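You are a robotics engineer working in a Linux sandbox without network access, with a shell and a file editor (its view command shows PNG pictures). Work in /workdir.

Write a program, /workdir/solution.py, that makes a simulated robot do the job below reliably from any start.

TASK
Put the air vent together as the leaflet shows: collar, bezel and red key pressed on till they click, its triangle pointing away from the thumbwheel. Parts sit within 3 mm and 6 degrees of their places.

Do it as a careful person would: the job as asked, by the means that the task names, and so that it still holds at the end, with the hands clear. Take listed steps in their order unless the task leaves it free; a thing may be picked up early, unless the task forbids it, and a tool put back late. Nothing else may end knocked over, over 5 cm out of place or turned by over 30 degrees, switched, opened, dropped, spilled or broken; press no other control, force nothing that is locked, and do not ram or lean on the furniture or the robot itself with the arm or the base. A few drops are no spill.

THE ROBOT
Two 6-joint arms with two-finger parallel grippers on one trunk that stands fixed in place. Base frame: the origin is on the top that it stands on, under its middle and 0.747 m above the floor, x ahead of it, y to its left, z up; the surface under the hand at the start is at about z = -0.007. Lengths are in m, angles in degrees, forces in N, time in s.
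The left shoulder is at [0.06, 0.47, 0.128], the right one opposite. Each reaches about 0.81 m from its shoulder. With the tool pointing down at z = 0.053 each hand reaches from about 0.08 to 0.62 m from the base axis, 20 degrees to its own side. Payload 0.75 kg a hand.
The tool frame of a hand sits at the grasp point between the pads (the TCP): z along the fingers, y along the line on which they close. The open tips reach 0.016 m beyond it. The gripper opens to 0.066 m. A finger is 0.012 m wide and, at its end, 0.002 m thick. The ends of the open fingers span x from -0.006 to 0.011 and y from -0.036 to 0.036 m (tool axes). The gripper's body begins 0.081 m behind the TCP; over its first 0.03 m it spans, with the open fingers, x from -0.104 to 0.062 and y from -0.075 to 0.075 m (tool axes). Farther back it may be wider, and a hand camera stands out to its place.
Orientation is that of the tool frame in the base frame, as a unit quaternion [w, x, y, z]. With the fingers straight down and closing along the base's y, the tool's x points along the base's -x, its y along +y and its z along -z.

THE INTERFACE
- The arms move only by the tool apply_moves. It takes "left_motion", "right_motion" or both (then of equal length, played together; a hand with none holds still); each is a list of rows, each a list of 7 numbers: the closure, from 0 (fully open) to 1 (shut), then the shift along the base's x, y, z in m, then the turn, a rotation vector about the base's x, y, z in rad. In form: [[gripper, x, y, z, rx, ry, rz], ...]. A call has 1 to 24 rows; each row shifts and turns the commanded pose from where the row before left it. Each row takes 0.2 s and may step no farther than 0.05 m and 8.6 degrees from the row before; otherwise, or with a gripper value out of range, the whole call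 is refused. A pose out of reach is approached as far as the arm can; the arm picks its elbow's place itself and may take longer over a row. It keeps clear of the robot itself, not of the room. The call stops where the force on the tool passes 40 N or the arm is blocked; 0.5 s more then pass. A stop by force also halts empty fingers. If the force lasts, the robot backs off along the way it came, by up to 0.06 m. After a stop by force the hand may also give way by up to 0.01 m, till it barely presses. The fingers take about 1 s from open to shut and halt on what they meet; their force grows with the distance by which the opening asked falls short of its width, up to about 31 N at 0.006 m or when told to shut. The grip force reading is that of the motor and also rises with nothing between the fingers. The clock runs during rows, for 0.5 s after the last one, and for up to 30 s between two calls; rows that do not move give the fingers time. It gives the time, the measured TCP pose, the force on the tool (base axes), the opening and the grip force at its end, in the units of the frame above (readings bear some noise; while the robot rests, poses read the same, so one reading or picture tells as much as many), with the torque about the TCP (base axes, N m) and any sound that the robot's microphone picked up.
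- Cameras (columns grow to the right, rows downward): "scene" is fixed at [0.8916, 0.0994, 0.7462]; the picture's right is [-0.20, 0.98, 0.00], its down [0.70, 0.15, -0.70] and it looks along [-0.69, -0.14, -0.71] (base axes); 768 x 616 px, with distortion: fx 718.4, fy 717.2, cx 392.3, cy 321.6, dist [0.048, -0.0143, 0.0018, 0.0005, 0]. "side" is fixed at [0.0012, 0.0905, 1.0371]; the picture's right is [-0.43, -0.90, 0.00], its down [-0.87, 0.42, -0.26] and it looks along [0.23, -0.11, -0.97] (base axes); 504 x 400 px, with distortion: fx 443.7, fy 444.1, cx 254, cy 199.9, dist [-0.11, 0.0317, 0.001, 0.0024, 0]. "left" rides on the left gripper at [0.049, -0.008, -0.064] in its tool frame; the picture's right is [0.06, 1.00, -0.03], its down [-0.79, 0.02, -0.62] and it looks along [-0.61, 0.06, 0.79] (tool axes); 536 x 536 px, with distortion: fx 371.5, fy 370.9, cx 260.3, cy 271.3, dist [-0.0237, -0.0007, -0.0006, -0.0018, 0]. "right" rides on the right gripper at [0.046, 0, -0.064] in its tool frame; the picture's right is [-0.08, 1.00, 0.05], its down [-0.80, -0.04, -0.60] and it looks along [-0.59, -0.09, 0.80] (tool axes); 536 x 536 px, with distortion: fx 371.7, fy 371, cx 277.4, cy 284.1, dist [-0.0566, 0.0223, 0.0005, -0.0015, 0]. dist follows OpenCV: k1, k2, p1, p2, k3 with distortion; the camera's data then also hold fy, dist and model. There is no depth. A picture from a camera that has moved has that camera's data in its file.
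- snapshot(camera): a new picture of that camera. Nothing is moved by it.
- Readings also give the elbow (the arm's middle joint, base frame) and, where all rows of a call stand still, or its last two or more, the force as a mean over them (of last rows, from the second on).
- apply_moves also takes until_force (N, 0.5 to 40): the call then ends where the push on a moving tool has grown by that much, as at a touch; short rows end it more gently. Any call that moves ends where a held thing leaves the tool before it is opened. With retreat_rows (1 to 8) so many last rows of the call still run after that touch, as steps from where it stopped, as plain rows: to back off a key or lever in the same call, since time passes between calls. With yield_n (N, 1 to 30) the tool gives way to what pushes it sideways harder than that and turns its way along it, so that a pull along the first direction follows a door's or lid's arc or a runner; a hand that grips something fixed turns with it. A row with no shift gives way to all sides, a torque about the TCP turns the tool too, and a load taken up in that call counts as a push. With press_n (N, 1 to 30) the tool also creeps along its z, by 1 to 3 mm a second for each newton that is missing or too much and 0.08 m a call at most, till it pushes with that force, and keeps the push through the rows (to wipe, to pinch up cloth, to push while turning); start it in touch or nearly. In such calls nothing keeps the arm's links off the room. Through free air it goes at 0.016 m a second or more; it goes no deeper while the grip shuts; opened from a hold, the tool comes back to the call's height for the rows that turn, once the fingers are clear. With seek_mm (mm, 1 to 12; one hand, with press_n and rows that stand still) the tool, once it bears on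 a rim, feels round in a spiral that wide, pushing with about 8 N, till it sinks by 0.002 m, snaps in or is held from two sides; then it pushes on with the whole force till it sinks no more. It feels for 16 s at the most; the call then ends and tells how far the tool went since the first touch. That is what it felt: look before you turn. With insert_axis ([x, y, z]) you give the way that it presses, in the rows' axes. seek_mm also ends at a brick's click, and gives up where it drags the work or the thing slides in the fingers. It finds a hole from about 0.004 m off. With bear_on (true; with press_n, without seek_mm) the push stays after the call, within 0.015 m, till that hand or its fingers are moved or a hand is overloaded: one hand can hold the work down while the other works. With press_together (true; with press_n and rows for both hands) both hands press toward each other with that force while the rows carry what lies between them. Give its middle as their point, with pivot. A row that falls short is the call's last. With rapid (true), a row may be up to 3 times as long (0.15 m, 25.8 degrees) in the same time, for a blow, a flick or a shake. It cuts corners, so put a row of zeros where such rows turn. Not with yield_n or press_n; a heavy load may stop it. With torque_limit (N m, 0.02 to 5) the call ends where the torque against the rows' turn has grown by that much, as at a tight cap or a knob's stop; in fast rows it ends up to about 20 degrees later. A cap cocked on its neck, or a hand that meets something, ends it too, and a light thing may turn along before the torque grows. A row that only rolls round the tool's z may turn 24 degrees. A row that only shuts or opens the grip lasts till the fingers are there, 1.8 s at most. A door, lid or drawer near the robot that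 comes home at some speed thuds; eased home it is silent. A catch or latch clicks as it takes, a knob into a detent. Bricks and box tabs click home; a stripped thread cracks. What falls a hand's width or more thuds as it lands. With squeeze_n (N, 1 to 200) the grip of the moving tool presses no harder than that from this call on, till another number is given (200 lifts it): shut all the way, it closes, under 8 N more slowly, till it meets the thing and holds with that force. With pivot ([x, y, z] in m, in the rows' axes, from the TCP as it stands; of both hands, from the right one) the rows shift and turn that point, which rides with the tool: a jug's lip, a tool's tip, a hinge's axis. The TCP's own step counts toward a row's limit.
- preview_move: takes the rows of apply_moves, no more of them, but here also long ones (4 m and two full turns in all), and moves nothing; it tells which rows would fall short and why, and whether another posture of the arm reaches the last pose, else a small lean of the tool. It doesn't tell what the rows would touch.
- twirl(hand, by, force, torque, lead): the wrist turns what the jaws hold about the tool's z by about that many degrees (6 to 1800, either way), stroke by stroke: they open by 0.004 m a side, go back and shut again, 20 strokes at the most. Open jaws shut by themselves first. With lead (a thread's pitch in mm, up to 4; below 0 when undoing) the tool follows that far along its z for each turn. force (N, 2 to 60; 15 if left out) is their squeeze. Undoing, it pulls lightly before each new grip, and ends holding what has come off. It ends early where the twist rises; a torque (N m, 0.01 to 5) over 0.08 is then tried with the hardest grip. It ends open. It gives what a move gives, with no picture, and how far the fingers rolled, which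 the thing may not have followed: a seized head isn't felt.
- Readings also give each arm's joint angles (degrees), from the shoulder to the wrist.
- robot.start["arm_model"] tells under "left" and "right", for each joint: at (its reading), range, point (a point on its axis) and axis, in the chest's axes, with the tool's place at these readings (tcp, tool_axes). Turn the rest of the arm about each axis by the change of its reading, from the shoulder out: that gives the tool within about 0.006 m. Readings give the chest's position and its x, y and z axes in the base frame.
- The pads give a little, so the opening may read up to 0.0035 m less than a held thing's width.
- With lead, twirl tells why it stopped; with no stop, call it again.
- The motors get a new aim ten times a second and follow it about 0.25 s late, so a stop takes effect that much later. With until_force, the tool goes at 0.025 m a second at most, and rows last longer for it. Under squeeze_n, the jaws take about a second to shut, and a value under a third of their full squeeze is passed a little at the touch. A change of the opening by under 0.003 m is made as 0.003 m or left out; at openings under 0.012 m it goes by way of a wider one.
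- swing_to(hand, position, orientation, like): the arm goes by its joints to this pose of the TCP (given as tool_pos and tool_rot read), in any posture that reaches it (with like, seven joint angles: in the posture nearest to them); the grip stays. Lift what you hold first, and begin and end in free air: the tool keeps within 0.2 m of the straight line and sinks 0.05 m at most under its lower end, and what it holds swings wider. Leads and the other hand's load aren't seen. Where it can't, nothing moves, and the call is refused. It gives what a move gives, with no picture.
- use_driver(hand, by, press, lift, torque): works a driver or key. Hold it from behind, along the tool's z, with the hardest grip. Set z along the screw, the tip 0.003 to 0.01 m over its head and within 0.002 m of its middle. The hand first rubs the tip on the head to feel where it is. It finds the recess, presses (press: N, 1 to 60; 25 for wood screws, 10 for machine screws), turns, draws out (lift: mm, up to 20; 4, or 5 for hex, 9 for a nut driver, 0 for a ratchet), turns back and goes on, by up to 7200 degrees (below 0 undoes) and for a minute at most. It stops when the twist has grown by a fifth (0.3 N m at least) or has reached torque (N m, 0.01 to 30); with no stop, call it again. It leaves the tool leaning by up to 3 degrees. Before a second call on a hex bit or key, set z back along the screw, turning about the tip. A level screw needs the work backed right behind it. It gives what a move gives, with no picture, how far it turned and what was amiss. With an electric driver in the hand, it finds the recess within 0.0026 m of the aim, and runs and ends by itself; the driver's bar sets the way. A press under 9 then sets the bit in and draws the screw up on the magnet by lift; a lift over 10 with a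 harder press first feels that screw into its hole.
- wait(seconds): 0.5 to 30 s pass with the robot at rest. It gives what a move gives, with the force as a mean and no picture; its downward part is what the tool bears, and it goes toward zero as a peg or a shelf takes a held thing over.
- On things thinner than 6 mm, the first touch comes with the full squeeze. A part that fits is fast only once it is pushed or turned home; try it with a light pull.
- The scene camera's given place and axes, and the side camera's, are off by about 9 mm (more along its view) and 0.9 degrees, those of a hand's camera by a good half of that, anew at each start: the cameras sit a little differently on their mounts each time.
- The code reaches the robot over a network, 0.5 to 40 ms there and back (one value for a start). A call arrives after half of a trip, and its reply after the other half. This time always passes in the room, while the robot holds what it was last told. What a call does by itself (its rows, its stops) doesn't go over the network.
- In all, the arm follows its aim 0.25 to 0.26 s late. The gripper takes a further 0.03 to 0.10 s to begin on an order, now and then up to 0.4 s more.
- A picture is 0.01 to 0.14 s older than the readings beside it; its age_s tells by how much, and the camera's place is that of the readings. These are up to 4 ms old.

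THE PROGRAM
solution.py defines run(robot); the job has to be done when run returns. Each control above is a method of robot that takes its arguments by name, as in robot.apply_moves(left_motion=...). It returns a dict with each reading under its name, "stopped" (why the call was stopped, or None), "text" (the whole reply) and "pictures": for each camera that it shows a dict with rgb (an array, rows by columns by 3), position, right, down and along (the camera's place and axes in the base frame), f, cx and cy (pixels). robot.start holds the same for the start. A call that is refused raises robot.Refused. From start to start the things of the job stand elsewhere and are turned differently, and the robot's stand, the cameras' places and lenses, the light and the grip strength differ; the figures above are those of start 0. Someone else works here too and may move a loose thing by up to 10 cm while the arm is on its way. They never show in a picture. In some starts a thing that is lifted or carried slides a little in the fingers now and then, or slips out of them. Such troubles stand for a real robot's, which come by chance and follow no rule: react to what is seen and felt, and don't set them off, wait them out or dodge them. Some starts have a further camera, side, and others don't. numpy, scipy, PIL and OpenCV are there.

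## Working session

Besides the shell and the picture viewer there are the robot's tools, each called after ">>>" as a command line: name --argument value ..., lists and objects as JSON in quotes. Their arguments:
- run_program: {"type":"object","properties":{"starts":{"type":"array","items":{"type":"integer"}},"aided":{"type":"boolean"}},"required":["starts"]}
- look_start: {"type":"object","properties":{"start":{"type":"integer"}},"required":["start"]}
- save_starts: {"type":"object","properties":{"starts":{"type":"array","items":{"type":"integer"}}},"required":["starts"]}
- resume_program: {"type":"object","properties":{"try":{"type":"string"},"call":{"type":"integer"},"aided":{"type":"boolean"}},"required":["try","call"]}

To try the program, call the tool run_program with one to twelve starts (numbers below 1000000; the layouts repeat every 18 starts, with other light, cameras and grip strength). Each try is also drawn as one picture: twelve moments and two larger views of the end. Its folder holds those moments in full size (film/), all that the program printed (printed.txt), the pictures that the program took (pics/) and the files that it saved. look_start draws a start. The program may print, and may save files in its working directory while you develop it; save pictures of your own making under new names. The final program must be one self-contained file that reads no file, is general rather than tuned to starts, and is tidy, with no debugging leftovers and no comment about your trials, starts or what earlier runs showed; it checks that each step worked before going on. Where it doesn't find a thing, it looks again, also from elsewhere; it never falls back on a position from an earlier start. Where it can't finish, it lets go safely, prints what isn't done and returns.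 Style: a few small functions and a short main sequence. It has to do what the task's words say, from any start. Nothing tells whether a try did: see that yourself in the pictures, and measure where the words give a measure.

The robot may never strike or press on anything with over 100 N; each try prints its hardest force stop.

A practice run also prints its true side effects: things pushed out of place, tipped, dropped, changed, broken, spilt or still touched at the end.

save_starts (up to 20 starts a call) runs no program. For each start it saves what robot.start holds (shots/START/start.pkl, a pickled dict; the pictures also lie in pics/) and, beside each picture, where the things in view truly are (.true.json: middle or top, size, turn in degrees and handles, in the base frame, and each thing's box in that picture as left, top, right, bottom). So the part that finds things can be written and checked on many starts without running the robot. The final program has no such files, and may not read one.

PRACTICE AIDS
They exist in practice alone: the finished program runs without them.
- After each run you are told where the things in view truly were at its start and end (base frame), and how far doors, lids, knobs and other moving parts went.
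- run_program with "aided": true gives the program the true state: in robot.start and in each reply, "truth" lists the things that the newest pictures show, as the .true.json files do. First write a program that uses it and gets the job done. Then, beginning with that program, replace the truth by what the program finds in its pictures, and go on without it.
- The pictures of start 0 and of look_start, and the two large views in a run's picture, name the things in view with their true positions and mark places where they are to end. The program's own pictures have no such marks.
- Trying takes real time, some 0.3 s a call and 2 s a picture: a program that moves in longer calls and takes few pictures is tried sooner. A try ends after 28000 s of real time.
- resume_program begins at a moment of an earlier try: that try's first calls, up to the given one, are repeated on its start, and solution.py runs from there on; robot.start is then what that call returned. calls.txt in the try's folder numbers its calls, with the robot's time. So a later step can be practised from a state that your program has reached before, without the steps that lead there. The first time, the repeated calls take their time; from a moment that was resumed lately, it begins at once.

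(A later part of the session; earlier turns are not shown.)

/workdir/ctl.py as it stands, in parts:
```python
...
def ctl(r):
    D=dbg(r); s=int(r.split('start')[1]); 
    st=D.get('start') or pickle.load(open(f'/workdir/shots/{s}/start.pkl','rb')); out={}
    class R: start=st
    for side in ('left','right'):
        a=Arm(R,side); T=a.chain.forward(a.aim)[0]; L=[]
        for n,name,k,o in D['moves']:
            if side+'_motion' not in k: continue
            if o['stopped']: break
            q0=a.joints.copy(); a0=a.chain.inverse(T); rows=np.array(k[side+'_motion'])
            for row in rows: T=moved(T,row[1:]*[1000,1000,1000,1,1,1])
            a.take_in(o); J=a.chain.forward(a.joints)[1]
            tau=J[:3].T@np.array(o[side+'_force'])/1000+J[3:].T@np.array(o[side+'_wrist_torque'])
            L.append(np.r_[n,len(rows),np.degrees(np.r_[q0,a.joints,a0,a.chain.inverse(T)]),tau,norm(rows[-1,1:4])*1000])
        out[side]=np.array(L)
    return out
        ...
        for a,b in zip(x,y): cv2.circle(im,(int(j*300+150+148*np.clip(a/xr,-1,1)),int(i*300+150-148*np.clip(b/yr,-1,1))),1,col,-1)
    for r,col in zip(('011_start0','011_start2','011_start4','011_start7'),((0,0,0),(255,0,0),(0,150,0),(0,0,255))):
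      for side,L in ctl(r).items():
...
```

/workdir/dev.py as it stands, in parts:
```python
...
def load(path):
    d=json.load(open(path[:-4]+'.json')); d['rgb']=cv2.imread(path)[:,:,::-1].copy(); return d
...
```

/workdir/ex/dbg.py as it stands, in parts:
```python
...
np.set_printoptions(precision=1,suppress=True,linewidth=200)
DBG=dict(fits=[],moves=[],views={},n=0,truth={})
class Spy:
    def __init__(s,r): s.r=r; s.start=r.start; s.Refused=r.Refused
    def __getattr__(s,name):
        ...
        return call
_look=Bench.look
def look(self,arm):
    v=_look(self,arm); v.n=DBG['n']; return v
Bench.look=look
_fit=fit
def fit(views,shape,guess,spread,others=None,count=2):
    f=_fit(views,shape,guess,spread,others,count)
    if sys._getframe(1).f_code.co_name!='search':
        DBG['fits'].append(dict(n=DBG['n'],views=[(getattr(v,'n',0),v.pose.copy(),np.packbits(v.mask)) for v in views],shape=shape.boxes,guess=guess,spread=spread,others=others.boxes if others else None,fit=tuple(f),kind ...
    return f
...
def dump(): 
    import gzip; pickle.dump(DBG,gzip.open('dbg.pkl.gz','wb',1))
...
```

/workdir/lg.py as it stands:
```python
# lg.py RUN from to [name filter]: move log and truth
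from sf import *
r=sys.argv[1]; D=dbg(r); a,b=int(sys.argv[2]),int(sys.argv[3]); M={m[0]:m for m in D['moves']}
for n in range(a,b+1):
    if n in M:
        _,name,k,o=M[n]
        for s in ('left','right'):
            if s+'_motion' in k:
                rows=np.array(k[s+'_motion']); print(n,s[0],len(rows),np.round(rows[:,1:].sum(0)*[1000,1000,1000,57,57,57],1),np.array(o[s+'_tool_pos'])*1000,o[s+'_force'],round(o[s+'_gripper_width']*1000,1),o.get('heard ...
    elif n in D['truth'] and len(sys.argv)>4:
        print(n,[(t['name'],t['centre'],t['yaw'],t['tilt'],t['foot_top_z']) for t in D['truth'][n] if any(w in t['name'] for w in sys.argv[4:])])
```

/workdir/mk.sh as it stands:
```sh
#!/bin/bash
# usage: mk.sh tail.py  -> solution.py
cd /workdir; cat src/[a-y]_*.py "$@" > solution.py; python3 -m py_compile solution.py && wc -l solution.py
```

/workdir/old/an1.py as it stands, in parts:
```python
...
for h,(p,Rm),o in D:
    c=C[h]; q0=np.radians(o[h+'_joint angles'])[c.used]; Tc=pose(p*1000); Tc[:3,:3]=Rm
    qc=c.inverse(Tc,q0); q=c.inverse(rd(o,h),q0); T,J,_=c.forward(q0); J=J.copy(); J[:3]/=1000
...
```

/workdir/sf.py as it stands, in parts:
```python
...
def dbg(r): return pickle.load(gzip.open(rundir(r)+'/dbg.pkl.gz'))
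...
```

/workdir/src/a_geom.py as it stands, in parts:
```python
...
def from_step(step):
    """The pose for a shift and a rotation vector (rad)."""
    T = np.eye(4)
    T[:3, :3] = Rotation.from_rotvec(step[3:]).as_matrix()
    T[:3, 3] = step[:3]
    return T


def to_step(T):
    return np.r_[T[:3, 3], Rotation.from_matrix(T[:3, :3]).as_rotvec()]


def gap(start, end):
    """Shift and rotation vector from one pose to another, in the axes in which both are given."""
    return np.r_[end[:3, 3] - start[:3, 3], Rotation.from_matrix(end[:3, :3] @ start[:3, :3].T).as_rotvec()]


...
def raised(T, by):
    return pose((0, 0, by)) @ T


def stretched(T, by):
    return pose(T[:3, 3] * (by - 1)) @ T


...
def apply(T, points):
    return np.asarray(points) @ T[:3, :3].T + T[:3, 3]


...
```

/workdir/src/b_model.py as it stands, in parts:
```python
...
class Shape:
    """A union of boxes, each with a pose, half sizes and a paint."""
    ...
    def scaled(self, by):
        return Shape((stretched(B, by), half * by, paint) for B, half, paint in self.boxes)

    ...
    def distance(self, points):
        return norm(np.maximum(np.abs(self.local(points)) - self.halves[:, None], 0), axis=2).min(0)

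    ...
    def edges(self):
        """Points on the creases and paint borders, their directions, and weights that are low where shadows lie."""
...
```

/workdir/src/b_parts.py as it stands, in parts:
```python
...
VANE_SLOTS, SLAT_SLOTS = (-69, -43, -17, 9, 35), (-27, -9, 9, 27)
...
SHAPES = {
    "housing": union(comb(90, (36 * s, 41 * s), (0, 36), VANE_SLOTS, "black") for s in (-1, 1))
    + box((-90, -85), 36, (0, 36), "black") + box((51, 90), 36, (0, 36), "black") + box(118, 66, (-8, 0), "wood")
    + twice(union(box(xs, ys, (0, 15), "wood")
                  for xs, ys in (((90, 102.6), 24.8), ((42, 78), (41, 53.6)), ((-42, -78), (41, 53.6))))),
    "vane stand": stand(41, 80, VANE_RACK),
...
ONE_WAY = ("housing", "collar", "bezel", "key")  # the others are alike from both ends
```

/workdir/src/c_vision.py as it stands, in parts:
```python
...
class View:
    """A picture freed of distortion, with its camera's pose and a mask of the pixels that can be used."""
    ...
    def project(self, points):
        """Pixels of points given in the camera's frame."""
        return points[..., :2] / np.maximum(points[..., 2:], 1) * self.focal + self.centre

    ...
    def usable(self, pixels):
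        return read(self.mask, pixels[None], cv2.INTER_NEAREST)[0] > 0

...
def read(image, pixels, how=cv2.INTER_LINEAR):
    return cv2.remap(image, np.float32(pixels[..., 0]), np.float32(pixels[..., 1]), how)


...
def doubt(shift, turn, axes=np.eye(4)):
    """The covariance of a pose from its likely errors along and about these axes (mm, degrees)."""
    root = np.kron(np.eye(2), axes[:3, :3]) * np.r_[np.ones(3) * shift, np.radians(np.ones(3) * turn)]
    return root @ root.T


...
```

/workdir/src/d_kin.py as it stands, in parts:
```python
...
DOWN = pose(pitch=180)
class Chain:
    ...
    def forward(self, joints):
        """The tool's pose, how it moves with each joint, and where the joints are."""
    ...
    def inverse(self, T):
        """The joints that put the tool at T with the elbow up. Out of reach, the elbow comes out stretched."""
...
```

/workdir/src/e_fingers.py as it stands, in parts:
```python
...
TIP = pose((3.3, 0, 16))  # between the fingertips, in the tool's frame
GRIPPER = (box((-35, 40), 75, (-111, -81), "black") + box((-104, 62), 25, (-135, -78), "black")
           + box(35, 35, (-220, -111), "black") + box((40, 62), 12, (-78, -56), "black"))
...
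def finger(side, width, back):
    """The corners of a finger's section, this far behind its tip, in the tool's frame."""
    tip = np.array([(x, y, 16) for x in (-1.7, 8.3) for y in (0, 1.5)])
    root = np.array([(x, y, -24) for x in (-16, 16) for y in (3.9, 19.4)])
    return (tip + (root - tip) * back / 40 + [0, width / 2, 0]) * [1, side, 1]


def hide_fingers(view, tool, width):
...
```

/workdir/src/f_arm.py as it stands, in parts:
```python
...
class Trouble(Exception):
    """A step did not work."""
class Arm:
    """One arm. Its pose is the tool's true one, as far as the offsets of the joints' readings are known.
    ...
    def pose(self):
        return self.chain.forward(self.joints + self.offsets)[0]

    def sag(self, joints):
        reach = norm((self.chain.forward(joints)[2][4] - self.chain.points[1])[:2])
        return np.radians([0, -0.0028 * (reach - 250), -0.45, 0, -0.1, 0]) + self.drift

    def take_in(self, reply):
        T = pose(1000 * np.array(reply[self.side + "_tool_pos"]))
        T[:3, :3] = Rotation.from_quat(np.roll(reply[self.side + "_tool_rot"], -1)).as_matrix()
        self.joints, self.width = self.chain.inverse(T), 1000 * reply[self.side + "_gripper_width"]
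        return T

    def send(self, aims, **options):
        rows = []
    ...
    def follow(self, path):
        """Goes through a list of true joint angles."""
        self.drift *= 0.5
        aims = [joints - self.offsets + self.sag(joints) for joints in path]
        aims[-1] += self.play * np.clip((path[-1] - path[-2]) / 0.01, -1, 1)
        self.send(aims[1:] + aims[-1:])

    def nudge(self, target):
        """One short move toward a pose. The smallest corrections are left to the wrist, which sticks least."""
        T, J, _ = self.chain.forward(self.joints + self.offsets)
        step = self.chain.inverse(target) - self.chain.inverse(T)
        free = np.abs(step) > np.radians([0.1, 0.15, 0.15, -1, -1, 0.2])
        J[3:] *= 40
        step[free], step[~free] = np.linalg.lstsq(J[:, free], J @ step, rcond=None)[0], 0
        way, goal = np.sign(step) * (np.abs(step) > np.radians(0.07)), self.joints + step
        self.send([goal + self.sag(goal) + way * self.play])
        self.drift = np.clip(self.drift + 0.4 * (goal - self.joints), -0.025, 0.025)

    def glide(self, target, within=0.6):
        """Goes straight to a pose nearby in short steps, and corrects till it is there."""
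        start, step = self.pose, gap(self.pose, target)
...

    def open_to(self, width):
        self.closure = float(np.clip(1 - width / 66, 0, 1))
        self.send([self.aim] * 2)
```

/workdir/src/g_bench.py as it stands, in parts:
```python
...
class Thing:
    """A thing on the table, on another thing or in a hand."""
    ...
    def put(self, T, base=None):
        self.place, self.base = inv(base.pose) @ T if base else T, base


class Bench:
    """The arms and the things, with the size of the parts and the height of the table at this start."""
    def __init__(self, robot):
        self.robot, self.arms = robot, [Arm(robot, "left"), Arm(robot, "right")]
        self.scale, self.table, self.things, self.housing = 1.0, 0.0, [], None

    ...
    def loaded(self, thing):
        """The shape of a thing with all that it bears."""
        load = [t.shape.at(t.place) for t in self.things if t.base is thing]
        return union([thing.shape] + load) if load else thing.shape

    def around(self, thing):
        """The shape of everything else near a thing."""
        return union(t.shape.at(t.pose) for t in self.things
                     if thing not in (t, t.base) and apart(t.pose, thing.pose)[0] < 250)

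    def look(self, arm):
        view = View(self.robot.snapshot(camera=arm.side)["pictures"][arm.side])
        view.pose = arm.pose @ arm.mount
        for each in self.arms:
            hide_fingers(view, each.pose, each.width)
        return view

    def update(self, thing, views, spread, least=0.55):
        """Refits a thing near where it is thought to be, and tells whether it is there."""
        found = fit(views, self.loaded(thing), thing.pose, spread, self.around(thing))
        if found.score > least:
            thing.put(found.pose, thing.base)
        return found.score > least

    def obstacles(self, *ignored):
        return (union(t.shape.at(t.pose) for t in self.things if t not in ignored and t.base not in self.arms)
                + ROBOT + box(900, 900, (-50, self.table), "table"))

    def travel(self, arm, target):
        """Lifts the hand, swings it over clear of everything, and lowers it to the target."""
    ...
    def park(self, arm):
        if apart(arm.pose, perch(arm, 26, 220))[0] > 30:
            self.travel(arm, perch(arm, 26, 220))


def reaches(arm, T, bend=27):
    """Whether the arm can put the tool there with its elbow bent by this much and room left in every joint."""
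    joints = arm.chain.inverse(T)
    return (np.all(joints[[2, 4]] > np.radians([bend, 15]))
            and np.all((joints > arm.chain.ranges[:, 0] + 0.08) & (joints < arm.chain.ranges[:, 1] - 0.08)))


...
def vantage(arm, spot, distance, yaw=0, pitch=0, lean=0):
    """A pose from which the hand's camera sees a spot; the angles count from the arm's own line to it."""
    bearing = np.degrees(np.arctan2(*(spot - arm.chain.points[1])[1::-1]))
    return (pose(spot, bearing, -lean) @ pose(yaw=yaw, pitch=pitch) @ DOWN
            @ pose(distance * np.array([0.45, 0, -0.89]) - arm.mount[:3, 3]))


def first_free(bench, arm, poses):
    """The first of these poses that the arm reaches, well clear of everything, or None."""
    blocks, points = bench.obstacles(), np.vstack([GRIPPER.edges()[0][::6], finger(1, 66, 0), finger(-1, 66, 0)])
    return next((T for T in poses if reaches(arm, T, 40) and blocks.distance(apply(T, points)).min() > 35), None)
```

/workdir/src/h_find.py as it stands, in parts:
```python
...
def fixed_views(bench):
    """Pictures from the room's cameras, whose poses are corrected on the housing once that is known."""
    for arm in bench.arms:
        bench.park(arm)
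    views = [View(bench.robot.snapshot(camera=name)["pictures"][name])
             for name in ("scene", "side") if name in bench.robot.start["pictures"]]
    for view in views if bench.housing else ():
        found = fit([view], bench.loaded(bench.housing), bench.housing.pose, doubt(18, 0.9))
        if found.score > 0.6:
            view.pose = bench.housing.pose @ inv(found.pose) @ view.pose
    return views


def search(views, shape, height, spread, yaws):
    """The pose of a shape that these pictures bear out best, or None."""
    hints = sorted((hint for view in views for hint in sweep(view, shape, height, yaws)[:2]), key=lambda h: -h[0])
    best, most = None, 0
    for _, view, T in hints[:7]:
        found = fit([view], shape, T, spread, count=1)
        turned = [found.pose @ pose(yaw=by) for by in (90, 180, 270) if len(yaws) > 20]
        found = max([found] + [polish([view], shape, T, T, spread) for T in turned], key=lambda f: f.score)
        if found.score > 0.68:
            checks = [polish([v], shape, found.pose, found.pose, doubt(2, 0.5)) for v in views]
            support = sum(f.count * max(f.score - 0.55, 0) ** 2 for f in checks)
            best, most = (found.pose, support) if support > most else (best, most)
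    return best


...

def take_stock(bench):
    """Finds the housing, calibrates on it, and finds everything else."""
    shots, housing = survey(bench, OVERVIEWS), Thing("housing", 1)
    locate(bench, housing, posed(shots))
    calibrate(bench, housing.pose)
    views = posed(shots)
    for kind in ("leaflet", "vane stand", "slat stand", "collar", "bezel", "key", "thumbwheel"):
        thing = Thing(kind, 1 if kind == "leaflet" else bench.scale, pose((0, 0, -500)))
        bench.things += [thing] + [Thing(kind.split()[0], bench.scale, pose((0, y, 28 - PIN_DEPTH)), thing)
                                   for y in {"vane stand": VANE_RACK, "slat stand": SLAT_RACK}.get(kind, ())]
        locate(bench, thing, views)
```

```bash
cd /workdir && cat > t.py <<'E'
from ctl import *
im=np.full((1200,1800,3),255,np.uint8)
def plot(i,j,x,y,xr,yr,t,col=(0,0,0)):
    cv2.rectangle(im,(j*300,i*300),(j*300+300,i*300+300),(0,0,0)); cv2.line(im,(j*300+150,i*300),(j*300+150,i*300+300),(200,200,200)); cv2.line(im,(j*300,i*300+150),(j*300+300,i*300+150),(200,200,200))
    cv2.putText(im,f'{t} {xr:.1f} {yr:.1f}',(j*300+3,i*300+14),0,.45,(0,0,200))
    for a,b in zip(x,y): cv2.circle(im,(int(j*300+150+148*np.clip(a/xr,-1,1)),int(i*300+150-148*np.clip(b/yr,-1,1))),1,col,-1)
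for r,col in zip(('011_start0','011_start2','011_start4','011_start7'),((0,0,0),(255,0,0),(0,150,0),(0,0,255))):
    D=dbg(r); M={m[0]:m for m in D['moves']}; st=pickle.load(open(f'/workdir/shots/{r.split("start")[1]}/start.pkl','rb'))
    for side,L in ctl(r).items():
        L=L[L[:,0]<400]
        if len(L)<200: continue
        class R: start=st
        a=Arm(R,side)
        q=np.array([np.array(M[int(n)][3][side+'_joint angles'])[a.chain.used] for n in L[:,0]]); aim=L[:,20:26]
        F=np.array([M[int(n)][3][side+'_force'] for n in L[:,0]]); W=np.array([M[int(n)][3][side+'_wrist_torque'] for n in L[:,0]])
        Js=[a.chain.forward(np.radians(x))[1] for x in q]
        tau=np.array([J[:3].T@f/1000 for J,f in zip(Js,F)]); tw=np.array([J[3:].T@f for J,f in zip(Js,W)]); tau[:,3:]=tw[:,3:]
        k=(L[1:,1]==1); de=np.diff(aim-q,axis=0)[k]; dt=np.diff(tau,axis=0)[k]; dq=np.diff(q,axis=0)[k]; da=np.diff(aim,axis=0)[k]
        for j in range(6):
            Rg=[.6,2,1.5,1,1,1][j]; Tg=[1,5,5,.4,.5,.2][j]
            plot(0,j,de[:,j],dt[:,j],Rg,Tg,'dtau vs d(aim-q)',col); plot(1,j,dq[:,j],tau[1:][k,j],Rg,Tg,'tau vs dq',col)
            K=np.polyfit(de[:,j],dt[:,j],1)[0]; print(j,round(K*57),np.corrcoef(de[:,j],dt[:,j])[0,1].round(2),end=' | ')
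            K=-np.array([43,265,227,10,37,10])[j]/57
            plot(2,j,da[:,j]+tau[:-1][k,j]/K,dq[:,j],Rg*1.5,Rg*1.5,'dq vs predicted',col)
            e=(aim-q)[:,j]; plot(3,j,(aim[1:]-q[:-1])[k,j]-np.convolve(e,np.ones(21)/21,'same')[1:][k],dq[:,j],Rg*1.5,Rg*1.5,'dq vs aim-q0',col)
        print()
cv2.imwrite('v/f.png',im)
E
python3 t.py
```

```text
0 -26 -0.15 | 1 -55 -0.25 | 2 -245 -0.55 | 3 -18 -0.52 | 4 -19 -0.32 | 5 -1 -0.05 | 
0 -75 -0.29 | 1 -29 -0.15 | 2 -41 -0.18 | 3 -11 -0.37 | 4 -1 -0.02 | 5 -1 -0.06 | 
0 -2 -0.01 | 1 -72 -0.34 | 2 -310 -0.7 | 3 -13 -0.36 | 4 -37 -0.53 | 5 -1 -0.06 | 
0 -88 -0.23 | 1 -24 -0.09 | 2 -342 -0.64 | 3 -10 -0.28 | 4 -9 -0.18 | 5 -2 -0.17 | 
```

```bash
cd /workdir && python3 sf.py 011_start2 | awk '$2>360 && $2<450'; python3 lg.py 011_start2 360 384 vane | cut -c1-400
```

```text
89 361 [361] vane stand 0.71 144 [-0.34  0.08 -0.03 -0.05  0.03 -0.02]
90 365 [365] vane stand 0.80 100 [-0.41 -0.39  0.63  0.18 -0.1   0.12]
91 381 [380] housing 0.65 403 [ 0.31 -0.5  -0.24  0.17 -0.18  0.14]
92 381 [381]  0.85 532 [-0.42  0.22 -0.25 -0.42 -0.45  0.05]
93 381 [380, 381] vane 0.57 138 [ 1.08  0.02  0.88 -0.82  1.97  0.06]
94 393 [392] housing 0.59 411 [-0.39  0.17 -0.29 -0.62 -0.91 -0.17]
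95 393 [393]  0.86 444 [ 0.39  0.49 -0.42  0.19 -0.07  0.09]
96 393 [392, 393] vane 0.50 125 [-0.24  0.05  0.13  0.19 -1.16 -0.37]
97 413 [412] housing 0.63 376 [ 0.28 -0.6  -0.26  0.03 -0.04  0.06]
98 413 [413]  0.88 421 [ 0.14  1.09 -0.18  0.16 -0.01  0.02]
99 413 [412, 413] vane 0.56 128 [-0.5  -0.17 -0.35  0.08 -0.01 -0.09]
100 433 [432] housing 0.69 335 [-0.07  1.26 -0.86  0.16  0.81  0.1 ]
101 433 [433]  0.86 417 [ 0.08 -0.9   1.35 -0.11 -0.28 -0.07]
102 433 [432, 433] vane 0.61 129 [ 0.17 -0.07 -0.65  0.1   0.53 -0.06]
103 444 [443] housing 0.71 326 [ 0.25 -0.44 -0.22 -0.29 -0.23 -0.15]
104 444 [444]  0.84 400 [-0.15 -0.44  1.54  0.14 -0.14  0.05]
105 444 [443, 444] vane 0.66 116 [ 0.15 -0.04 -0.47  0.18  0.02 -0.02]
360 l 21 [-99.4 231.2 -23.   -3.8 -14.  -39.6] [149.9 164.   66.6] [1.2, -1.3, 5.5] 12.6  
361 [('short vane', [0.264, 0.015, 0.032], -3.0, 0, [0.018, 0.047]), ('short vane', [0.261, -0.012, 0.032], -3.0, 0, [0.018, 0.047]), ('short vane', [0.259, -0.037, 0.032], -4.0, 0, [0.018, 0.047]), ('short vane', [0.259, -0.064, 0.032], -4.0, 0, [0.018, 0.047]), ('short vane', [0.158, 0.155, 0.016], 136.0, 0, [0.002, 0.03]), ('vane stand', [0.203, 0.202, 0.008], -44.0, 0, [-0.006, 0.023])]
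362 l 1 [ 0.4  1.1 -5.9  0.3  0.1  0.2] [149.5 164.8  60. ] [0.5, -0.8, 4.2] 12.6  
363 l 1 [-0.1 -0.9 -3.6 -0.3 -0.  -0.1] [149.4 163.1  56.8] [0.0, -2.5, 5.8] 12.6  
364 l 1 [-0.2 -0.4 -4.1 -0.3 -0.1 -0.2] [148.5 161.9  53.4] [-0.8, -1.5, 4.7] 12.6  
365 [('short vane', [0.264, 0.015, 0.032], -3.0, 0, [0.018, 0.047]), ('short vane', [0.261, -0.012, 0.032], -3.0, 0, [0.018, 0.047]), ('short vane', [0.259, -0.037, 0.032], -4.0, 0, [0.018, 0.047]), ('short vane', [0.259, -0.064, 0.032], -4.0, 0, [0.018, 0.047]), ('short vane', [0.158, 0.155, 0.016], 136.0, 0, [0.002, 0.03]), ('vane stand', [0.203, 0.202, 0.008], -44.0, 0, [-0.006, 0.023])]
366 l 1 [-0.3 -0.4 -4.8  0.1  0.1 -0.1] [149.  162.6  49. ] [0.4, -1.6, 5.2] 12.6  
367 l 1 [-0.8 -0.4 -5.2  0.1 -0.2 -0. ] [149.  162.6  43.2] [0.4, -2.0, 5.3] 12.6  
368 l 1 [ 0.1 -0.2 -4.9  0.1 -0.2  0.1] [149.4 161.9  38.3] [0.3, -1.7, 5.3] 12.6  
369 l 1 [ 0.8  0.4 -4.9 -0.  -0.1  0.3] [149.3 162.4  34.3] [-0.3, -1.8, 5.9] 12.6  
370 l 1 [ 0.1 -3.2  6.1 -1.   0.1  0.4] [148.8 162.7  33.1] [-0.1, -3.5, -4.3] 12.6  
371 l 1 [-0.  -0.7 -0.  -0.  -0.3 -0.4] [150.5 162.   33.9] [0.5, -1.2, -2.8] 12.6  
372 l 1 [-0.1  0.4 -0.4  0.1  0.2 -0.1] [149.1 162.3  33.5] [-0.6, -0.5, -2.9] 12.6  
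373 l 2 [0. 0. 0. 0. 0. 0.] [148.5 162.5  33.1] [-0.5, -3.0, -1.0] 2.4  
374 l 1 [-0.1 -2.9 10.4 -0.7  0.  -0.1] [148.1 162.   39.8] [-0.1, 0.2, -7.5] 2.4  
375 l 1 [ 0.   0.3  4.1  0.1  0.  -0. ] [148.  161.6  45.2] [-0.3, 0.2, -9.2] 2.4  
376 l 1 [ 0.   0.4  3.8  0.2 -0.  -0. ] [147.9 162.7  48.2] [-0.4, 0.2, -9.0] 2.4  
377 l 1 [0.  0.  4.6 0.1 0.  0. ] [148.6 162.4  53.1] [1.4, 0.8, -7.9] 2.4  
378 l 20 [  97.1 -246.6   32.1    1.6    1.6   38.9] [243.2 -90.5  87.4] [1.6, -7.0, 4.7] 2.4  
379 r 9 [ -87.1  127.6 -103.4   29.8  -30.3   38.1] [ 171.5 -250.3  176.7] [4.1, 4.0, 5.0] 66.0  
380 [('short vane', [0.264, 0.015, 0.032], -3.0, 0, [0.018, 0.047]), ('short vane', [0.261, -0.012, 0.032], -3.0, 0, [0.018, 0.047]), ('short vane', [0.259, -0.037, 0.032], -4.0, 0, [0.018, 0.047]), ('short vane', [0.259, -0.064, 0.032], -4.0, 0, [0.018, 0.047]), ('short vane', [0.255, -0.092, 0.071], 176.0, 0, [0.056, 0.085])]
381 [('short vane', [0.264, 0.015, 0.032], -3.0, 0, [0.018, 0.047]), ('short vane', [0.261, -0.012, 0.032], -3.0, 0, [0.018, 0.047]), ('short vane', [0.259, -0.037, 0.032], -4.0, 0, [0.018, 0.047]), ('short vane', [0.259, -0.064, 0.032], -4.0, 0, [0.018, 0.047]), ('short vane', [0.255, -0.092, 0.071], 176.0, 0, [0.056, 0.085])]
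382 l 1 [-2.7 -3.4 -2.3  0.2 -0.6  4.8] [243.5 -91.5  82.3] [-3.3, 23.3, -2.8] 2.4  
383 l 1 [ 0.3 -0.7 -2.9  0.6 -0.3  4.9] [243.2 -92.2  79.2] [-4.9, 23.9, -2.9] 2.4  
384 l 1 [ 2.1  0.2 -3.3  0.7 -0.1  4.9] [244.9 -93.9  75.7] [-0.3, 3.4, 0.9] 2.4  
```

```bash
cd /workdir && cat > t.py <<'E'
from ctl import *
r='011_start2'; D=dbg(r); M={m[0]:m for m in D['moves']}
np.set_printoptions(precision=1)
for l in ctl(r)['left']:
    if 377<l[0]<412: print(int(l[0]),l[[9,10,12]],'aim',l[[21,22,24]],np.array(M[int(l[0])][3]['left_joint angles'])[[1,3,5]])
E
python3 t.py
```

```text
378 [48.  44.1 81.3] aim [47.8 43.7 81.4] [48.1 44.  81.5]
382 [51.8 38.  86.2] aim [51.3 37.6 85.9] [51.8 38.1 86.2]
383 [55.4 31.9 90.7] aim [55.5 30.2 91.2] [55.2 32.2 90.6]
384 [ 65.1  13.5 101.3] aim [ 63.5  15.1 100.2] [ 65.4  12.7 101.7]
385 [ 64.5  17.2 101.4] aim [ 66.   11.2 104. ] [ 64.4  17.5 101.3]
386 [ 64.9  14.5 102.9] aim [ 64.6  13.5 103.1] [ 64.7  14.8 102.8]
387 [ 67.1  11.2 105.1] aim [ 65.5  13.4 103.7] [ 65.5  14.5 103.6]
388 [ 66.3  13.2 104.1] aim [ 64.4  13.  103.4] [ 66.   13.6 103.9]
389 [ 64.7  18.5 101.1] aim [ 65.8  12.9 103.6] [ 64.9  18.1 101.4]
390 [ 64.6  18.8 101.2] aim [ 65.7  13.4 103.8] [ 64.3  19.3 100.9]
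391 [ 64.4  19.3 101. ] aim [ 65.6  13.6 103.7] [ 64.2  19.4 100.9]
394 [ 66.1  15.6 103. ] aim [ 67.1  12.9 104.1] [ 65.5  16.7 102.5]
395 [ 64.5  19.4 100.9] aim [ 66.3  13.6 103.6] [ 64.1  20.3 100.4]
396 [ 67.8  11.2 105.1] aim [ 66.   13.4 103.5] [ 65.8  15.3 103.2]
397 [ 65.1  16.  102. ] aim [ 64.3  12.9 102.9] [ 65.1  16.  102.1]
398 [ 65.4  15.3 103. ] aim [ 65.6  13.4 103.3] [ 64.5  17.  102.2]
399 [ 65.4  15.2 103. ] aim [ 65.7  13.2 103.4] [ 64.8  16.3 102.5]
400 [ 65.4  15.1 103.1] aim [ 65.7  13.1 103.4] [ 64.9  16.  102.8]
401 [ 65.1  15.6 102.9] aim [ 65.7  13.3 103.4] [ 64.9  16.  102.8]
402 [ 67.   12.1 104.4] aim [ 65.7  13.2 103.4] [ 65.5  14.9 103.1]
403 [ 67.3  11.2 104.5] aim [ 64.9  12.  103.5] [ 65.4  15.  102.7]
404 [ 66.1  15.2 102. ] aim [ 66.7  12.6 102.7] [ 66.4  14.8 102.3]
405 [ 66.6  14.7 101.7] aim [ 66.5  14.1 101.8] [ 66.3  15.2 101.5]
406 [ 66.3  15.4 101.4] aim [ 67.1  12.8 102.4] [ 65.9  16.1 101.1]
407 [64.4 19.1 99.5] aim [ 66.8  13.5 102.1] [64.5 19.  99.6]
408 [ 65.6  16.9 100.9] aim [ 66.9  13.4 102.1] [ 65.3  17.4 100.7]
409 [ 66.6  14.8 101.9] aim [ 66.8  13.4 102.1] [ 65.5  17.  100.8]
410 [ 64.9  18.3 100. ] aim [ 66.3  14.5 101.7] [ 65.2  17.7 100.4]
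411 [ 65.8  16.5 101. ] aim [ 66.8  13.5 102.1] [ 65.5  17.  100.8]
```

```bash
cd /workdir && cat > src/i_work.py <<'E'


# ---------------------------------------------------------------- planning a move

# Where the fingertips may go on a part: a point, the turn of the closing line from the part's y, and the width there.
GRIPS = {
    "vane": [((0, 0, -1), 0, 3.2)],
    "slat": [((x, 0, 0), 0, 4) for x in (0, -24, 24)],
    "tabbed slat": [((0, 0, 6), 0, 8)],
    "collar": [((8, y, 21), 0, 5) for y in (-38.5, 38.5)],
    "thumbwheel": [((0, 0, 6.5), 90, 12)],
    "bezel": [((18, y, 8.8), 0, 5) for y in (-38.5, 38.5)],
    "key": [((0, 0, 4), 0, 21), ((0, 0, 4), 90, 24)],
}
# The poses, counted from its seat, through which a part goes in. The fits are closer than the arms are steady, so one
# end or corner goes in first and is laid against its wall, which then guides the rest.
HOOK = [pose((4, 4, 21), 0, 2.7, -5), pose((4, 4, 9), 0, 2.7, -5), pose((-3, -4, 9), 0, 2.7, -5), pose((-3, -4, 2)),
        pose((0, 0, 2))]
DIP = [pose((0, 0, 34), 0, 7), pose((3.5, 0, 17), 0, 7), pose((3, 0, 9)), pose((2.5, 0, 1))]
GATES = {
    "vane": [pose((0, 0, 26), 20), pose((0, 0, 11), 20), pose((2, 0, 10)), pose((2, 0, 0.7))],
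    "slat": DIP, "tabbed slat": DIP, "collar": HOOK, "bezel": HOOK,
    "thumbwheel": [pose((0, 0, 25)), pose((0, 0, 14), 0, 14), pose((3, 0, 6.5), 0, 14), pose((2, 0, 1)),
                   pose((0, 0, 0.7))],
    "key": [pose((2, 2, 14), 0, 12, -12), pose((2, 2, 5), 0, 12, -12), pose((-2, -3, 5), 0, 12, -12),
            pose((-2, -3, 1.5)), pose((0, 0, 1.5))],
}
# The tool's pose is given in the part's frame, and so is the half turn by which it goes in the other way round.
Move = collections.namedtuple("Move", "cost arm tool width turn")


def strain(arm, T, width, blocks):
    """How awkward it is to have the hand there; infinite where it can't be done."""
    if not reaches(arm, T):
        return np.inf
    fingers = np.vstack([finger(side, width + 4, back) for side in (-1, 1) for back in (0, 5, 10, 18, 28, 40, 55)])
    near, far = (blocks.distance(apply(T, points)).min() for points in (fingers, GRIPPER.edges()[0][::6]))
    if near < 0.2 or far < 6:
        return np.inf
    joints = np.degrees(arm.chain.inverse(T))
    return max(3 - near, 0) / 2 + max(30 - far, 0) / 8 + max(55 - joints[2], 0) / 12 + max(abs(joints[5]) - 140, 0) / 15


def best_move(bench, part, start, gates):
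    """The easiest way for one hand to take a part from a pose through a list of others."""
    blocks, best = bench.obstacles(part), Move(np.inf, None, None, 0, None)
    turns = [pose(yaw=by) for by in ((0,) if part.kind in ONE_WAY else (0, 180))]
    for pitch, arm, (point, yaw, width), flip, turn in itertools.product(
            (0, 12, -12, 24, -24, 36, -36), bench.arms, GRIPS[part.kind], (0, 180), turns):
        tool = pose(np.array(point) * bench.scale + [0, 0, abs(pitch) / 24], yaw + flip, pitch) @ DOWN @ inv(TIP)
        cost = abs(pitch) / 20 + (pitch < 0) * 0.2
        for poses in ([T @ turn for T in gates + [raised(gates[0], 20)]], [start, raised(start, 35)]):
            if cost < best.cost:
                cost += max(strain(arm, T @ tool, width * bench.scale, blocks) for T in poses)
        if cost < best.cost:
            best = Move(cost, arm, tool, width * bench.scale, turn)
    return best
E
cat > src/j_handle.py <<'E'


# ---------------------------------------------------------------- handling a part

def sight(bench, arm, part, shift, turn):
    """Refits a part on the table, or the thing that bears it, in a picture from this hand."""
    if not bench.update(part.base or part, [bench.look(arm)], doubt((shift, shift, 1.5), (0.4, 0.4, turn)), 0.45):
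        raise Trouble(f"the {part.kind} is not where it was")


def pick(bench, part, move):
    arm = move.arm
    bench.park(bench.other(arm))
    arm.closure = 1 - (move.width + 11) / 66
    bench.travel(arm, raised(part.pose @ move.tool, 35))
    sight(bench, arm, part, 6, 3)
    arm.glide(raised(part.pose @ move.tool, 18), 1.5)
    arm.glide(part.pose @ move.tool)
    held = inv(arm.pose) @ part.pose
    arm.open_to(0)
    if abs(arm.width + 1.5 - move.width) > 3:
        raise Trouble(f"the fingers did not close on the {part.kind}")
    slide = to_step(held @ move.tool) * [1, 0, 1, 0, 1, 0]
    part.put(arm.pose @ from_step(slide) @ inv(move.tool) @ move.turn, arm)
    arm.glide(raised(arm.pose, 24), 3)


def watch(bench, part, loose):
    """Refits the part in the hand, in pictures from both hands and from the room."""
    arm = part.base
    views = [bench.look(arm)] + bench.aligned([bench.look(bench.other(arm)), bench.picture("scene")])
    if not bench.update(part, views, loose ** 2 * doubt((1, 0.3, 1), (1, 2.5, 0.5), arm.pose), 0.25):
        raise Trouble(f"the {part.kind} is not in the hand")


def place(bench, part, gates):
    arm, other = part.base, bench.other(part.base)
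    bench.travel(arm, raised(gates[0], 10) @ inv(part.place))
    other.closure = 0.0
    bench.travel(other, first_free(bench, other, (vantage(other, gates[0][:3, 3], 310, 0, pitch) for pitch in (-28, -20, -12))))
    watch(bench, part, 2)
    for gate in gates:
        arm.glide(gate @ inv(part.place), 0.8)
    watch(bench, part, 1)
E
python3 - <<'E'
s=open('src/g_bench.py').read()
s=s.replace('''    def look(self, arm):
        view = View(self.robot.snapshot(camera=arm.side)["pictures"][arm.side])
        view.pose = arm.pose @ arm.mount
        for each in self.arms:
            hide_fingers(view, each.pose, each.width)
        return view
''','''    def picture(self, camera):
        view = View(self.robot.snapshot(camera=camera)["pictures"][camera])
        view.camera, view.pose = camera, self.cameras.get(camera, view.pose)
        for arm in self.arms:
            hide_fingers(view, arm.pose, arm.width)
        return view

    def look(self, arm):
        self.cameras[arm.side] = arm.pose @ arm.mount
        return self.picture(arm.side)

    def aligned(self, views):
        """Those pictures that show the vent, with their cameras' poses corrected on it."""
        vent, good = self.housing, []
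        for view in views:
            spread = doubt(2.5, 0.5) if view.camera in self.cameras else doubt(18, 0.9)
            found = fit([view], self.loaded(vent), vent.pose, spread, self.around(vent))
            if found.score > 0.5:
                view.pose = self.cameras[view.camera] = vent.pose @ inv(found.pose) @ view.pose
                good.append(view)
        return good
''').replace("self.housing = 1.0, 0.0, [], None","self.housing, self.cameras = 1.0, 0.0, [], None, {}")
open('src/g_bench.py','w').write(s)
s=open('src/h_find.py').read()
a=s.index("    views = [View(bench.robot.snapshot(camera=name)"); b=s.index("def search")
s=s[:a]+'''    views = [bench.picture(name) for name in ("scene", "side") if name in bench.robot.start["pictures"]]
    return bench.aligned(views) if bench.housing else views


'''+s[b:]
s=s.replace('''def take_stock(bench):''','''def unevenness(views, T):
    """How much the brightness changes along the middle of a slat; only a tab makes it do so."""
    points = np.array([(x, y, z) for y in (-3, 0, 3) for z in (9, 12, 15) for x in range(-24, 25, 3)])
    changes = []
    for view in views:
        pixels = view.project(apply(inv(view.pose) @ T, points))
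        if view.usable(pixels).all():
            changes.append(np.abs(np.diff(np.log(read(view.red_blue, pixels.reshape(9, -1, 2)).sum(2) + 30))).mean())
    return np.mean(changes or [0])


def take_stock(bench):''')
s+='''    slat = max((t for t in bench.things if t.kind == "slat"), key=lambda t: unevenness(views, t.pose))
    slat.kind, slat.shape = "tabbed slat", SHAPES["tabbed slat"].scaled(bench.scale)
    fixed_views(bench)
'''
open('src/h_find.py','w').write(s)
s=open('src/f_arm.py').read()
s=s.replace('''        return T

    def send''','''        self.lift = reply[self.side + "_force"][2]
        return T

    def send''')
s=s.replace('''        self.drift = np.clip(self.drift + 0.4 * (goal - self.joints), -0.025, 0.025)
''','''        self.drift = np.clip(self.drift + 0.4 * (goal - self.joints), -0.025, 0.025)
        if self.lift > 11:
            self.drift[1:3] = 0
''')
s=s.replace('''        self.send([self.aim] * 2)
''','''        self.drift *= 0.5
        self.send([self.joints + self.sag(self.joints)] * 2)
''')
open('src/f_arm.py','w').write(s)
s=open('ex/dbg.py').read()
s=s.replace('''_look=Bench.look
def look(self,arm):
    v=_look(self,arm); v.n=DBG['n']; return v
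Bench.look=look''','''_pic=Bench.picture
def picture(self,cam):
    v=_pic(self,cam); v.n=DBG['n']; return v
Bench.picture=picture
_nudge=Arm.nudge
def nudge(self,target):
    T0=self.pose; _nudge(self,target); DBG['nudges'][DBG['n']]=(T0,target,self.pose,self.drift.copy())
Arm.nudge=nudge''').replace("views={},","nudges={},states={},").replace("s.Refused=r.Refused","s.Refused=r.Refused; DBG['start']=r.start")
s+='''def save_state(b):
    r=b.robot
    for o in [b]+b.arms: o.robot=None
    idx=lambda t: None if t is None else ('arm',b.arms.index(t)) if t in b.arms else ('thing',b.things.index(t))
    DBG['states'][DBG['n']]=pickle.dumps(dict(arms=[{k:v for k,v in a.__dict__.items() if k not in('robot','chain')} for a in b.arms],things=[({k:v for k,v in t.__dict__.items() if k not in('base','shape')},t.shape.boxes,idx(t.base)) for t in b.things],bench={k:v for k,v in b.__dict__.items() if k not in('robot','arms','things','housing')}))
    for o in [b]+b.arms: o.robot=r
def load_state(b,blob):
    S=pickle.loads(blob); b.__dict__.update(S['bench']); b.things=[Thing(d['kind'],1) for d,_,_ in S['things']]; b.housing=b.things[0]
    for a,d in zip(b.arms,S['arms']): a.__dict__.update(d)
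    for t,(d,boxes,i) in zip(b.things,S['things']): t.__dict__.update(d); t.shape=Shape(boxes); t.base=i and (b.arms if i[0]=='arm' else b.things)[i[1]]
'''
open('ex/dbg.py','w').write(s)
E
cat > ex/e3.py <<'E'

STIFF=np.array([43,265,227,10,37,10.])*1000
def press(bench,part,seat):
    spot={'collar':(53.5,0,36),'bezel':(54,0,14),'key':(0,0,13)}[part.kind]
    blocks=bench.obstacles(part); T=seat@pose(np.array(spot)*bench.scale)
    c,arm,T=min(((abs(p)/20+strain(a,raised(P,20),0,blocks),a,P) for a in bench.arms for yaw in (0,180) for p in (0,12,24) for P in [T@pose(yaw=yaw,pitch=p)@DOWN@inv(TIP)]),key=lambda m:m[0])
    bench.park(bench.other(arm)); bench.travel(arm,raised(T,20)); arm.open_to(0); arm.glide(raised(T,8)); arm.glide(raised(T,2),1.5)
    rest=arm.joints+arm.sag(arm.joints); J=arm.chain.forward(arm.joints+arm.offsets)[1]; out=[]
    for F in range(4,34,4):
        r=arm.send([rest-J[2]*F/STIFF]*3)
        out.append('%d:%.1f/%.0f'%(F,gap(T,arm.pose)[2],arm.lift)+r.get('heard',''))
        if r.get('heard') or norm(r[arm.side+'_force'])>33: break
    print('  press',part.kind,*out,gap(T,arm.pose)[:2])
    arm.send([rest]*2); arm.glide(raised(arm.pose,12),3)
def run(robot):
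    b=Bench(Spy(robot)); t0=time.time()
    try:
        take_stock(b); print('stock',round(time.time()-t0),DBG['n'],round(b.scale,3))
        jobs=[('vane',pose((x,0,32.8),90)) for x in VANE_SLOTS[1:3]]+[('collar',pose((0,0,30))),('tabbed slat',pose((-17,-9,62.8)))]+[('slat',pose((-17,y,62.8))) for y in (-27,)]+[('thumbwheel',pose((73,-14,62.8))),('bezel',pose((0,0,60))),('key',pose((73,22,74)))]
        for kind,seat in jobs:
            save_state(b)
            p=next(t for t in b.things if t.kind==kind and t.base is not b.housing)
            seat=b.housing.pose@stretched(seat,b.scale); gates=[seat@stretched(g,b.scale) for g in GATES[kind]]
            m=best_move(b,p,p.pose,gates); arm=m.arm
            if arm is None: raise Trouble('no grasp '+kind)
            pick(b,p,m); save_state(b)
            for k in range(3):
                place(b,p,gates); e=to_step(inv(seat)@p.pose)*[1,1,1,57,57,57]; print(kind,DBG['n'],e,arm.lift)
                if e[2]<3.3: break
                arm.glide(raised(arm.pose,18),3)
            arm.open_to(arm.width+10); p.put(seat,b.housing); arm.glide(raised(arm.pose,18),3); b.look(b.other(arm))
            if kind in ONE_WAY: save_state(b); press(b,p,seat)
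        fixed_views(b)
    except Trouble as e: print('TROUBLE',DBG['n'],e)
    finally: dump(); print(round(time.time()-t0))
E
./mk.sh ex/dbg.py ex/e3.py; cat t_plan.py
```

```text
1013 solution.py
from dev import *
class Rb: pass
def world(s):
    Rb.start=pickle.load(open(f'shots/{s}/start.pkl','rb')); b=Bench(Rb); TR,sc,tz=truth(s,sv(s) if s in SV else None); b.scale,b.table=sc,tz
    for n,T in TR.items():
        if n in SHAPES and 'slat'!=n[-4:]:
            t=Thing(n,1 if n=='leaflet' else sc); t.put(T@pose((0,-95,0)) if n=='leaflet' else T); b.things.append(t)
            b.things+=[Thing(n.split()[0],sc,pose((0,y,24.8)),t) for y in {"vane stand": VANE_RACK, "slat stand": SLAT_RACK}.get(n,())]
    return b,TR
SEATS=dict(vane=[pose((x,0,32.8),90) for x in VANE_SLOTS],slat=[pose((-17,y,62.8)) for y in SLAT_SLOTS],collar=[pose((0,0,30))],bezel=[pose((0,0,60))],thumbwheel=[pose((73,-14,62.8))],key=[pose((73,22,74))])
if __name__=='__main__':
  for s in SV:
    b,TR=world(s); out=[]; t0=time.time()
    for k,S in SEATS.items():
        o=k[:3]
        for p,T in zip([t for t in b.things if t.kind==k],S):
            g,_=best_move(b,p,p.pose,TR['housing']@stretched(T,b.scale)); o+=f" {g.arm.side[0]}{-np.degrees(np.arcsin(-g.tool[2,0])):.0f}:{g.cost:.1f}" if g.arm else ' --'
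        out.append(o)
    print(s,' | '.join(out),round(time.time()-t0,1))
```

```bash
cd /workdir && python3 - <<'E'
s=open('src/f_arm.py').read()
s=s.replace('''    def open_to(self, width):
        self.closure = float(np.clip(1 - width / 66, 0, 1))
        self.drift *= 0.5
        self.send([self.joints + self.sag(self.joints)] * 2)
''','''    def relax(self):
        """Stops pushing on whatever the hand has met."""
        self.drift *= 0.5
        self.send([self.joints + self.sag(self.joints)])

    def open_to(self, width):
        self.closure = float(np.clip(1 - width / 66, 0, 1))
        self.send([self.aim] * 2)
''')
open('src/f_arm.py','w').write(s)
s=open('ex/e3.py').read()
s=s.replace("arm.open_to(arm.width+10)","arm.relax(); arm.open_to(arm.width+10)")
open('ex/e3.py','w').write(s)
s=open('t_plan.py').read()
s=s.replace("g,_=best_move(b,p,p.pose,TR['housing']@stretched(T,b.scale))","g=best_move(b,p,p.pose,[TR['housing']@stretched(T@G,b.scale) for G in GATES[k]])")
open('t_plan.py','w').write(s)
E
./mk.sh ex/dbg.py ex/e3.py; python3 t_plan.py
```

```text
1017 solution.py
0 van l-0:0.0 l-0:0.0 l-0:0.0 l-0:0.0 l-0:1.1 | sla r-0:0.0 r-0:0.0 r-0:0.0 r-0:0.0 | col l-0:0.6 | bez r-0:0.0 | thu r-0:0.0 | key r12:1.4 1.1
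1 van l-0:1.8 l-0:0.0 l-0:0.0 l-0:0.0 l-0:0.0 | sla r-0:0.0 r-0:0.0 r-0:0.0 r-0:0.0 | col l-0:0.0 | bez r-0:0.0 | thu r-12:2.3 | key r-0:0.0 1.2
2 van l-0:0.0 l-0:0.0 l-0:0.4 l-0:1.8 -- | sla r-0:0.0 r-0:0.0 r-0:0.0 r-0:0.0 | col l-12:1.1 | bez r-0:0.0 | thu r-0:0.0 | key r-0:0.0 1.2
4 van r-0:0.0 r-0:0.0 r-0:0.0 r12:0.6 r12:0.6 | sla l-0:0.0 l-0:0.0 l-0:0.0 l-0:0.2 | col l-12:0.8 | bez r-0:0.4 | thu r-0:0.0 | key r-0:0.0 1.1
7 van r24:1.5 r12:0.7 r-0:0.4 r-0:0.0 r-0:0.0 | sla l-0:0.0 l-0:0.0 l-0:0.0 l-0:0.0 | col l-0:0.0 | bez r-0:1.3 | thu r-0:0.1 | key r12:1.6 1.1
9 van l-0:0.0 l-0:0.0 l-0:0.0 l-0:0.0 l-0:0.4 | sla r-0:0.0 r-0:0.0 r-0:0.0 r-0:0.0 | col l-0:0.2 | bez r-0:0.0 | thu r-0:0.4 | key r-24:2.7 0.9
11 van l-0:0.3 l-0:0.0 l-0:0.0 l-0:0.0 l-0:0.9 | sla r-0:0.0 r-0:0.0 r-0:0.0 r-0:0.0 | col l-0:0.6 | bez r-0:0.0 | thu r-12:1.1 | key -- 1.3
12 van l-0:0.0 l-0:0.0 l-0:0.0 l-0:0.5 l-0:1.8 | sla r-0:0.0 r-0:0.0 r-0:0.0 r-0:0.0 | col l-12:1.3 | bez r-0:0.0 | thu r-24:2.1 | key l-36:3.8 1.6
13 van l-0:0.0 l-0:0.0 l-0:0.0 l-0:0.0 l-0:0.1 | sla r-0:0.0 r-0:0.0 r-0:0.0 r-0:0.0 | col l-12:0.8 | bez r-0:0.0 | thu r36:1.8 | key r-12:0.8 1.1
15 van l-0:0.0 l-0:0.0 l-0:0.1 l-0:1.5 -- | sla r-0:0.0 r-0:0.0 r-0:0.0 r-0:0.0 | col l-12:1.1 | bez r-0:0.0 | thu r12:0.8 | key r-0:0.0 1.1
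16 van l-0:0.0 l-0:0.0 l-0:0.6 l-0:2.1 -- | sla r-0:0.0 r-0:0.0 r-0:0.0 r-0:0.0 | col l-12:1.3 | bez r-0:0.0 | thu r-24:1.4 | key r-0:0.0 1.3
17 van l-0:0.0 l-0:1.1 -- -- -- | sla r-0:0.0 r-0:0.0 r-0:0.0 r-0:0.0 | col l-24:1.4 | bez r-0:0.0 | thu r24:1.2 | key r-0:0.0 1.5
```

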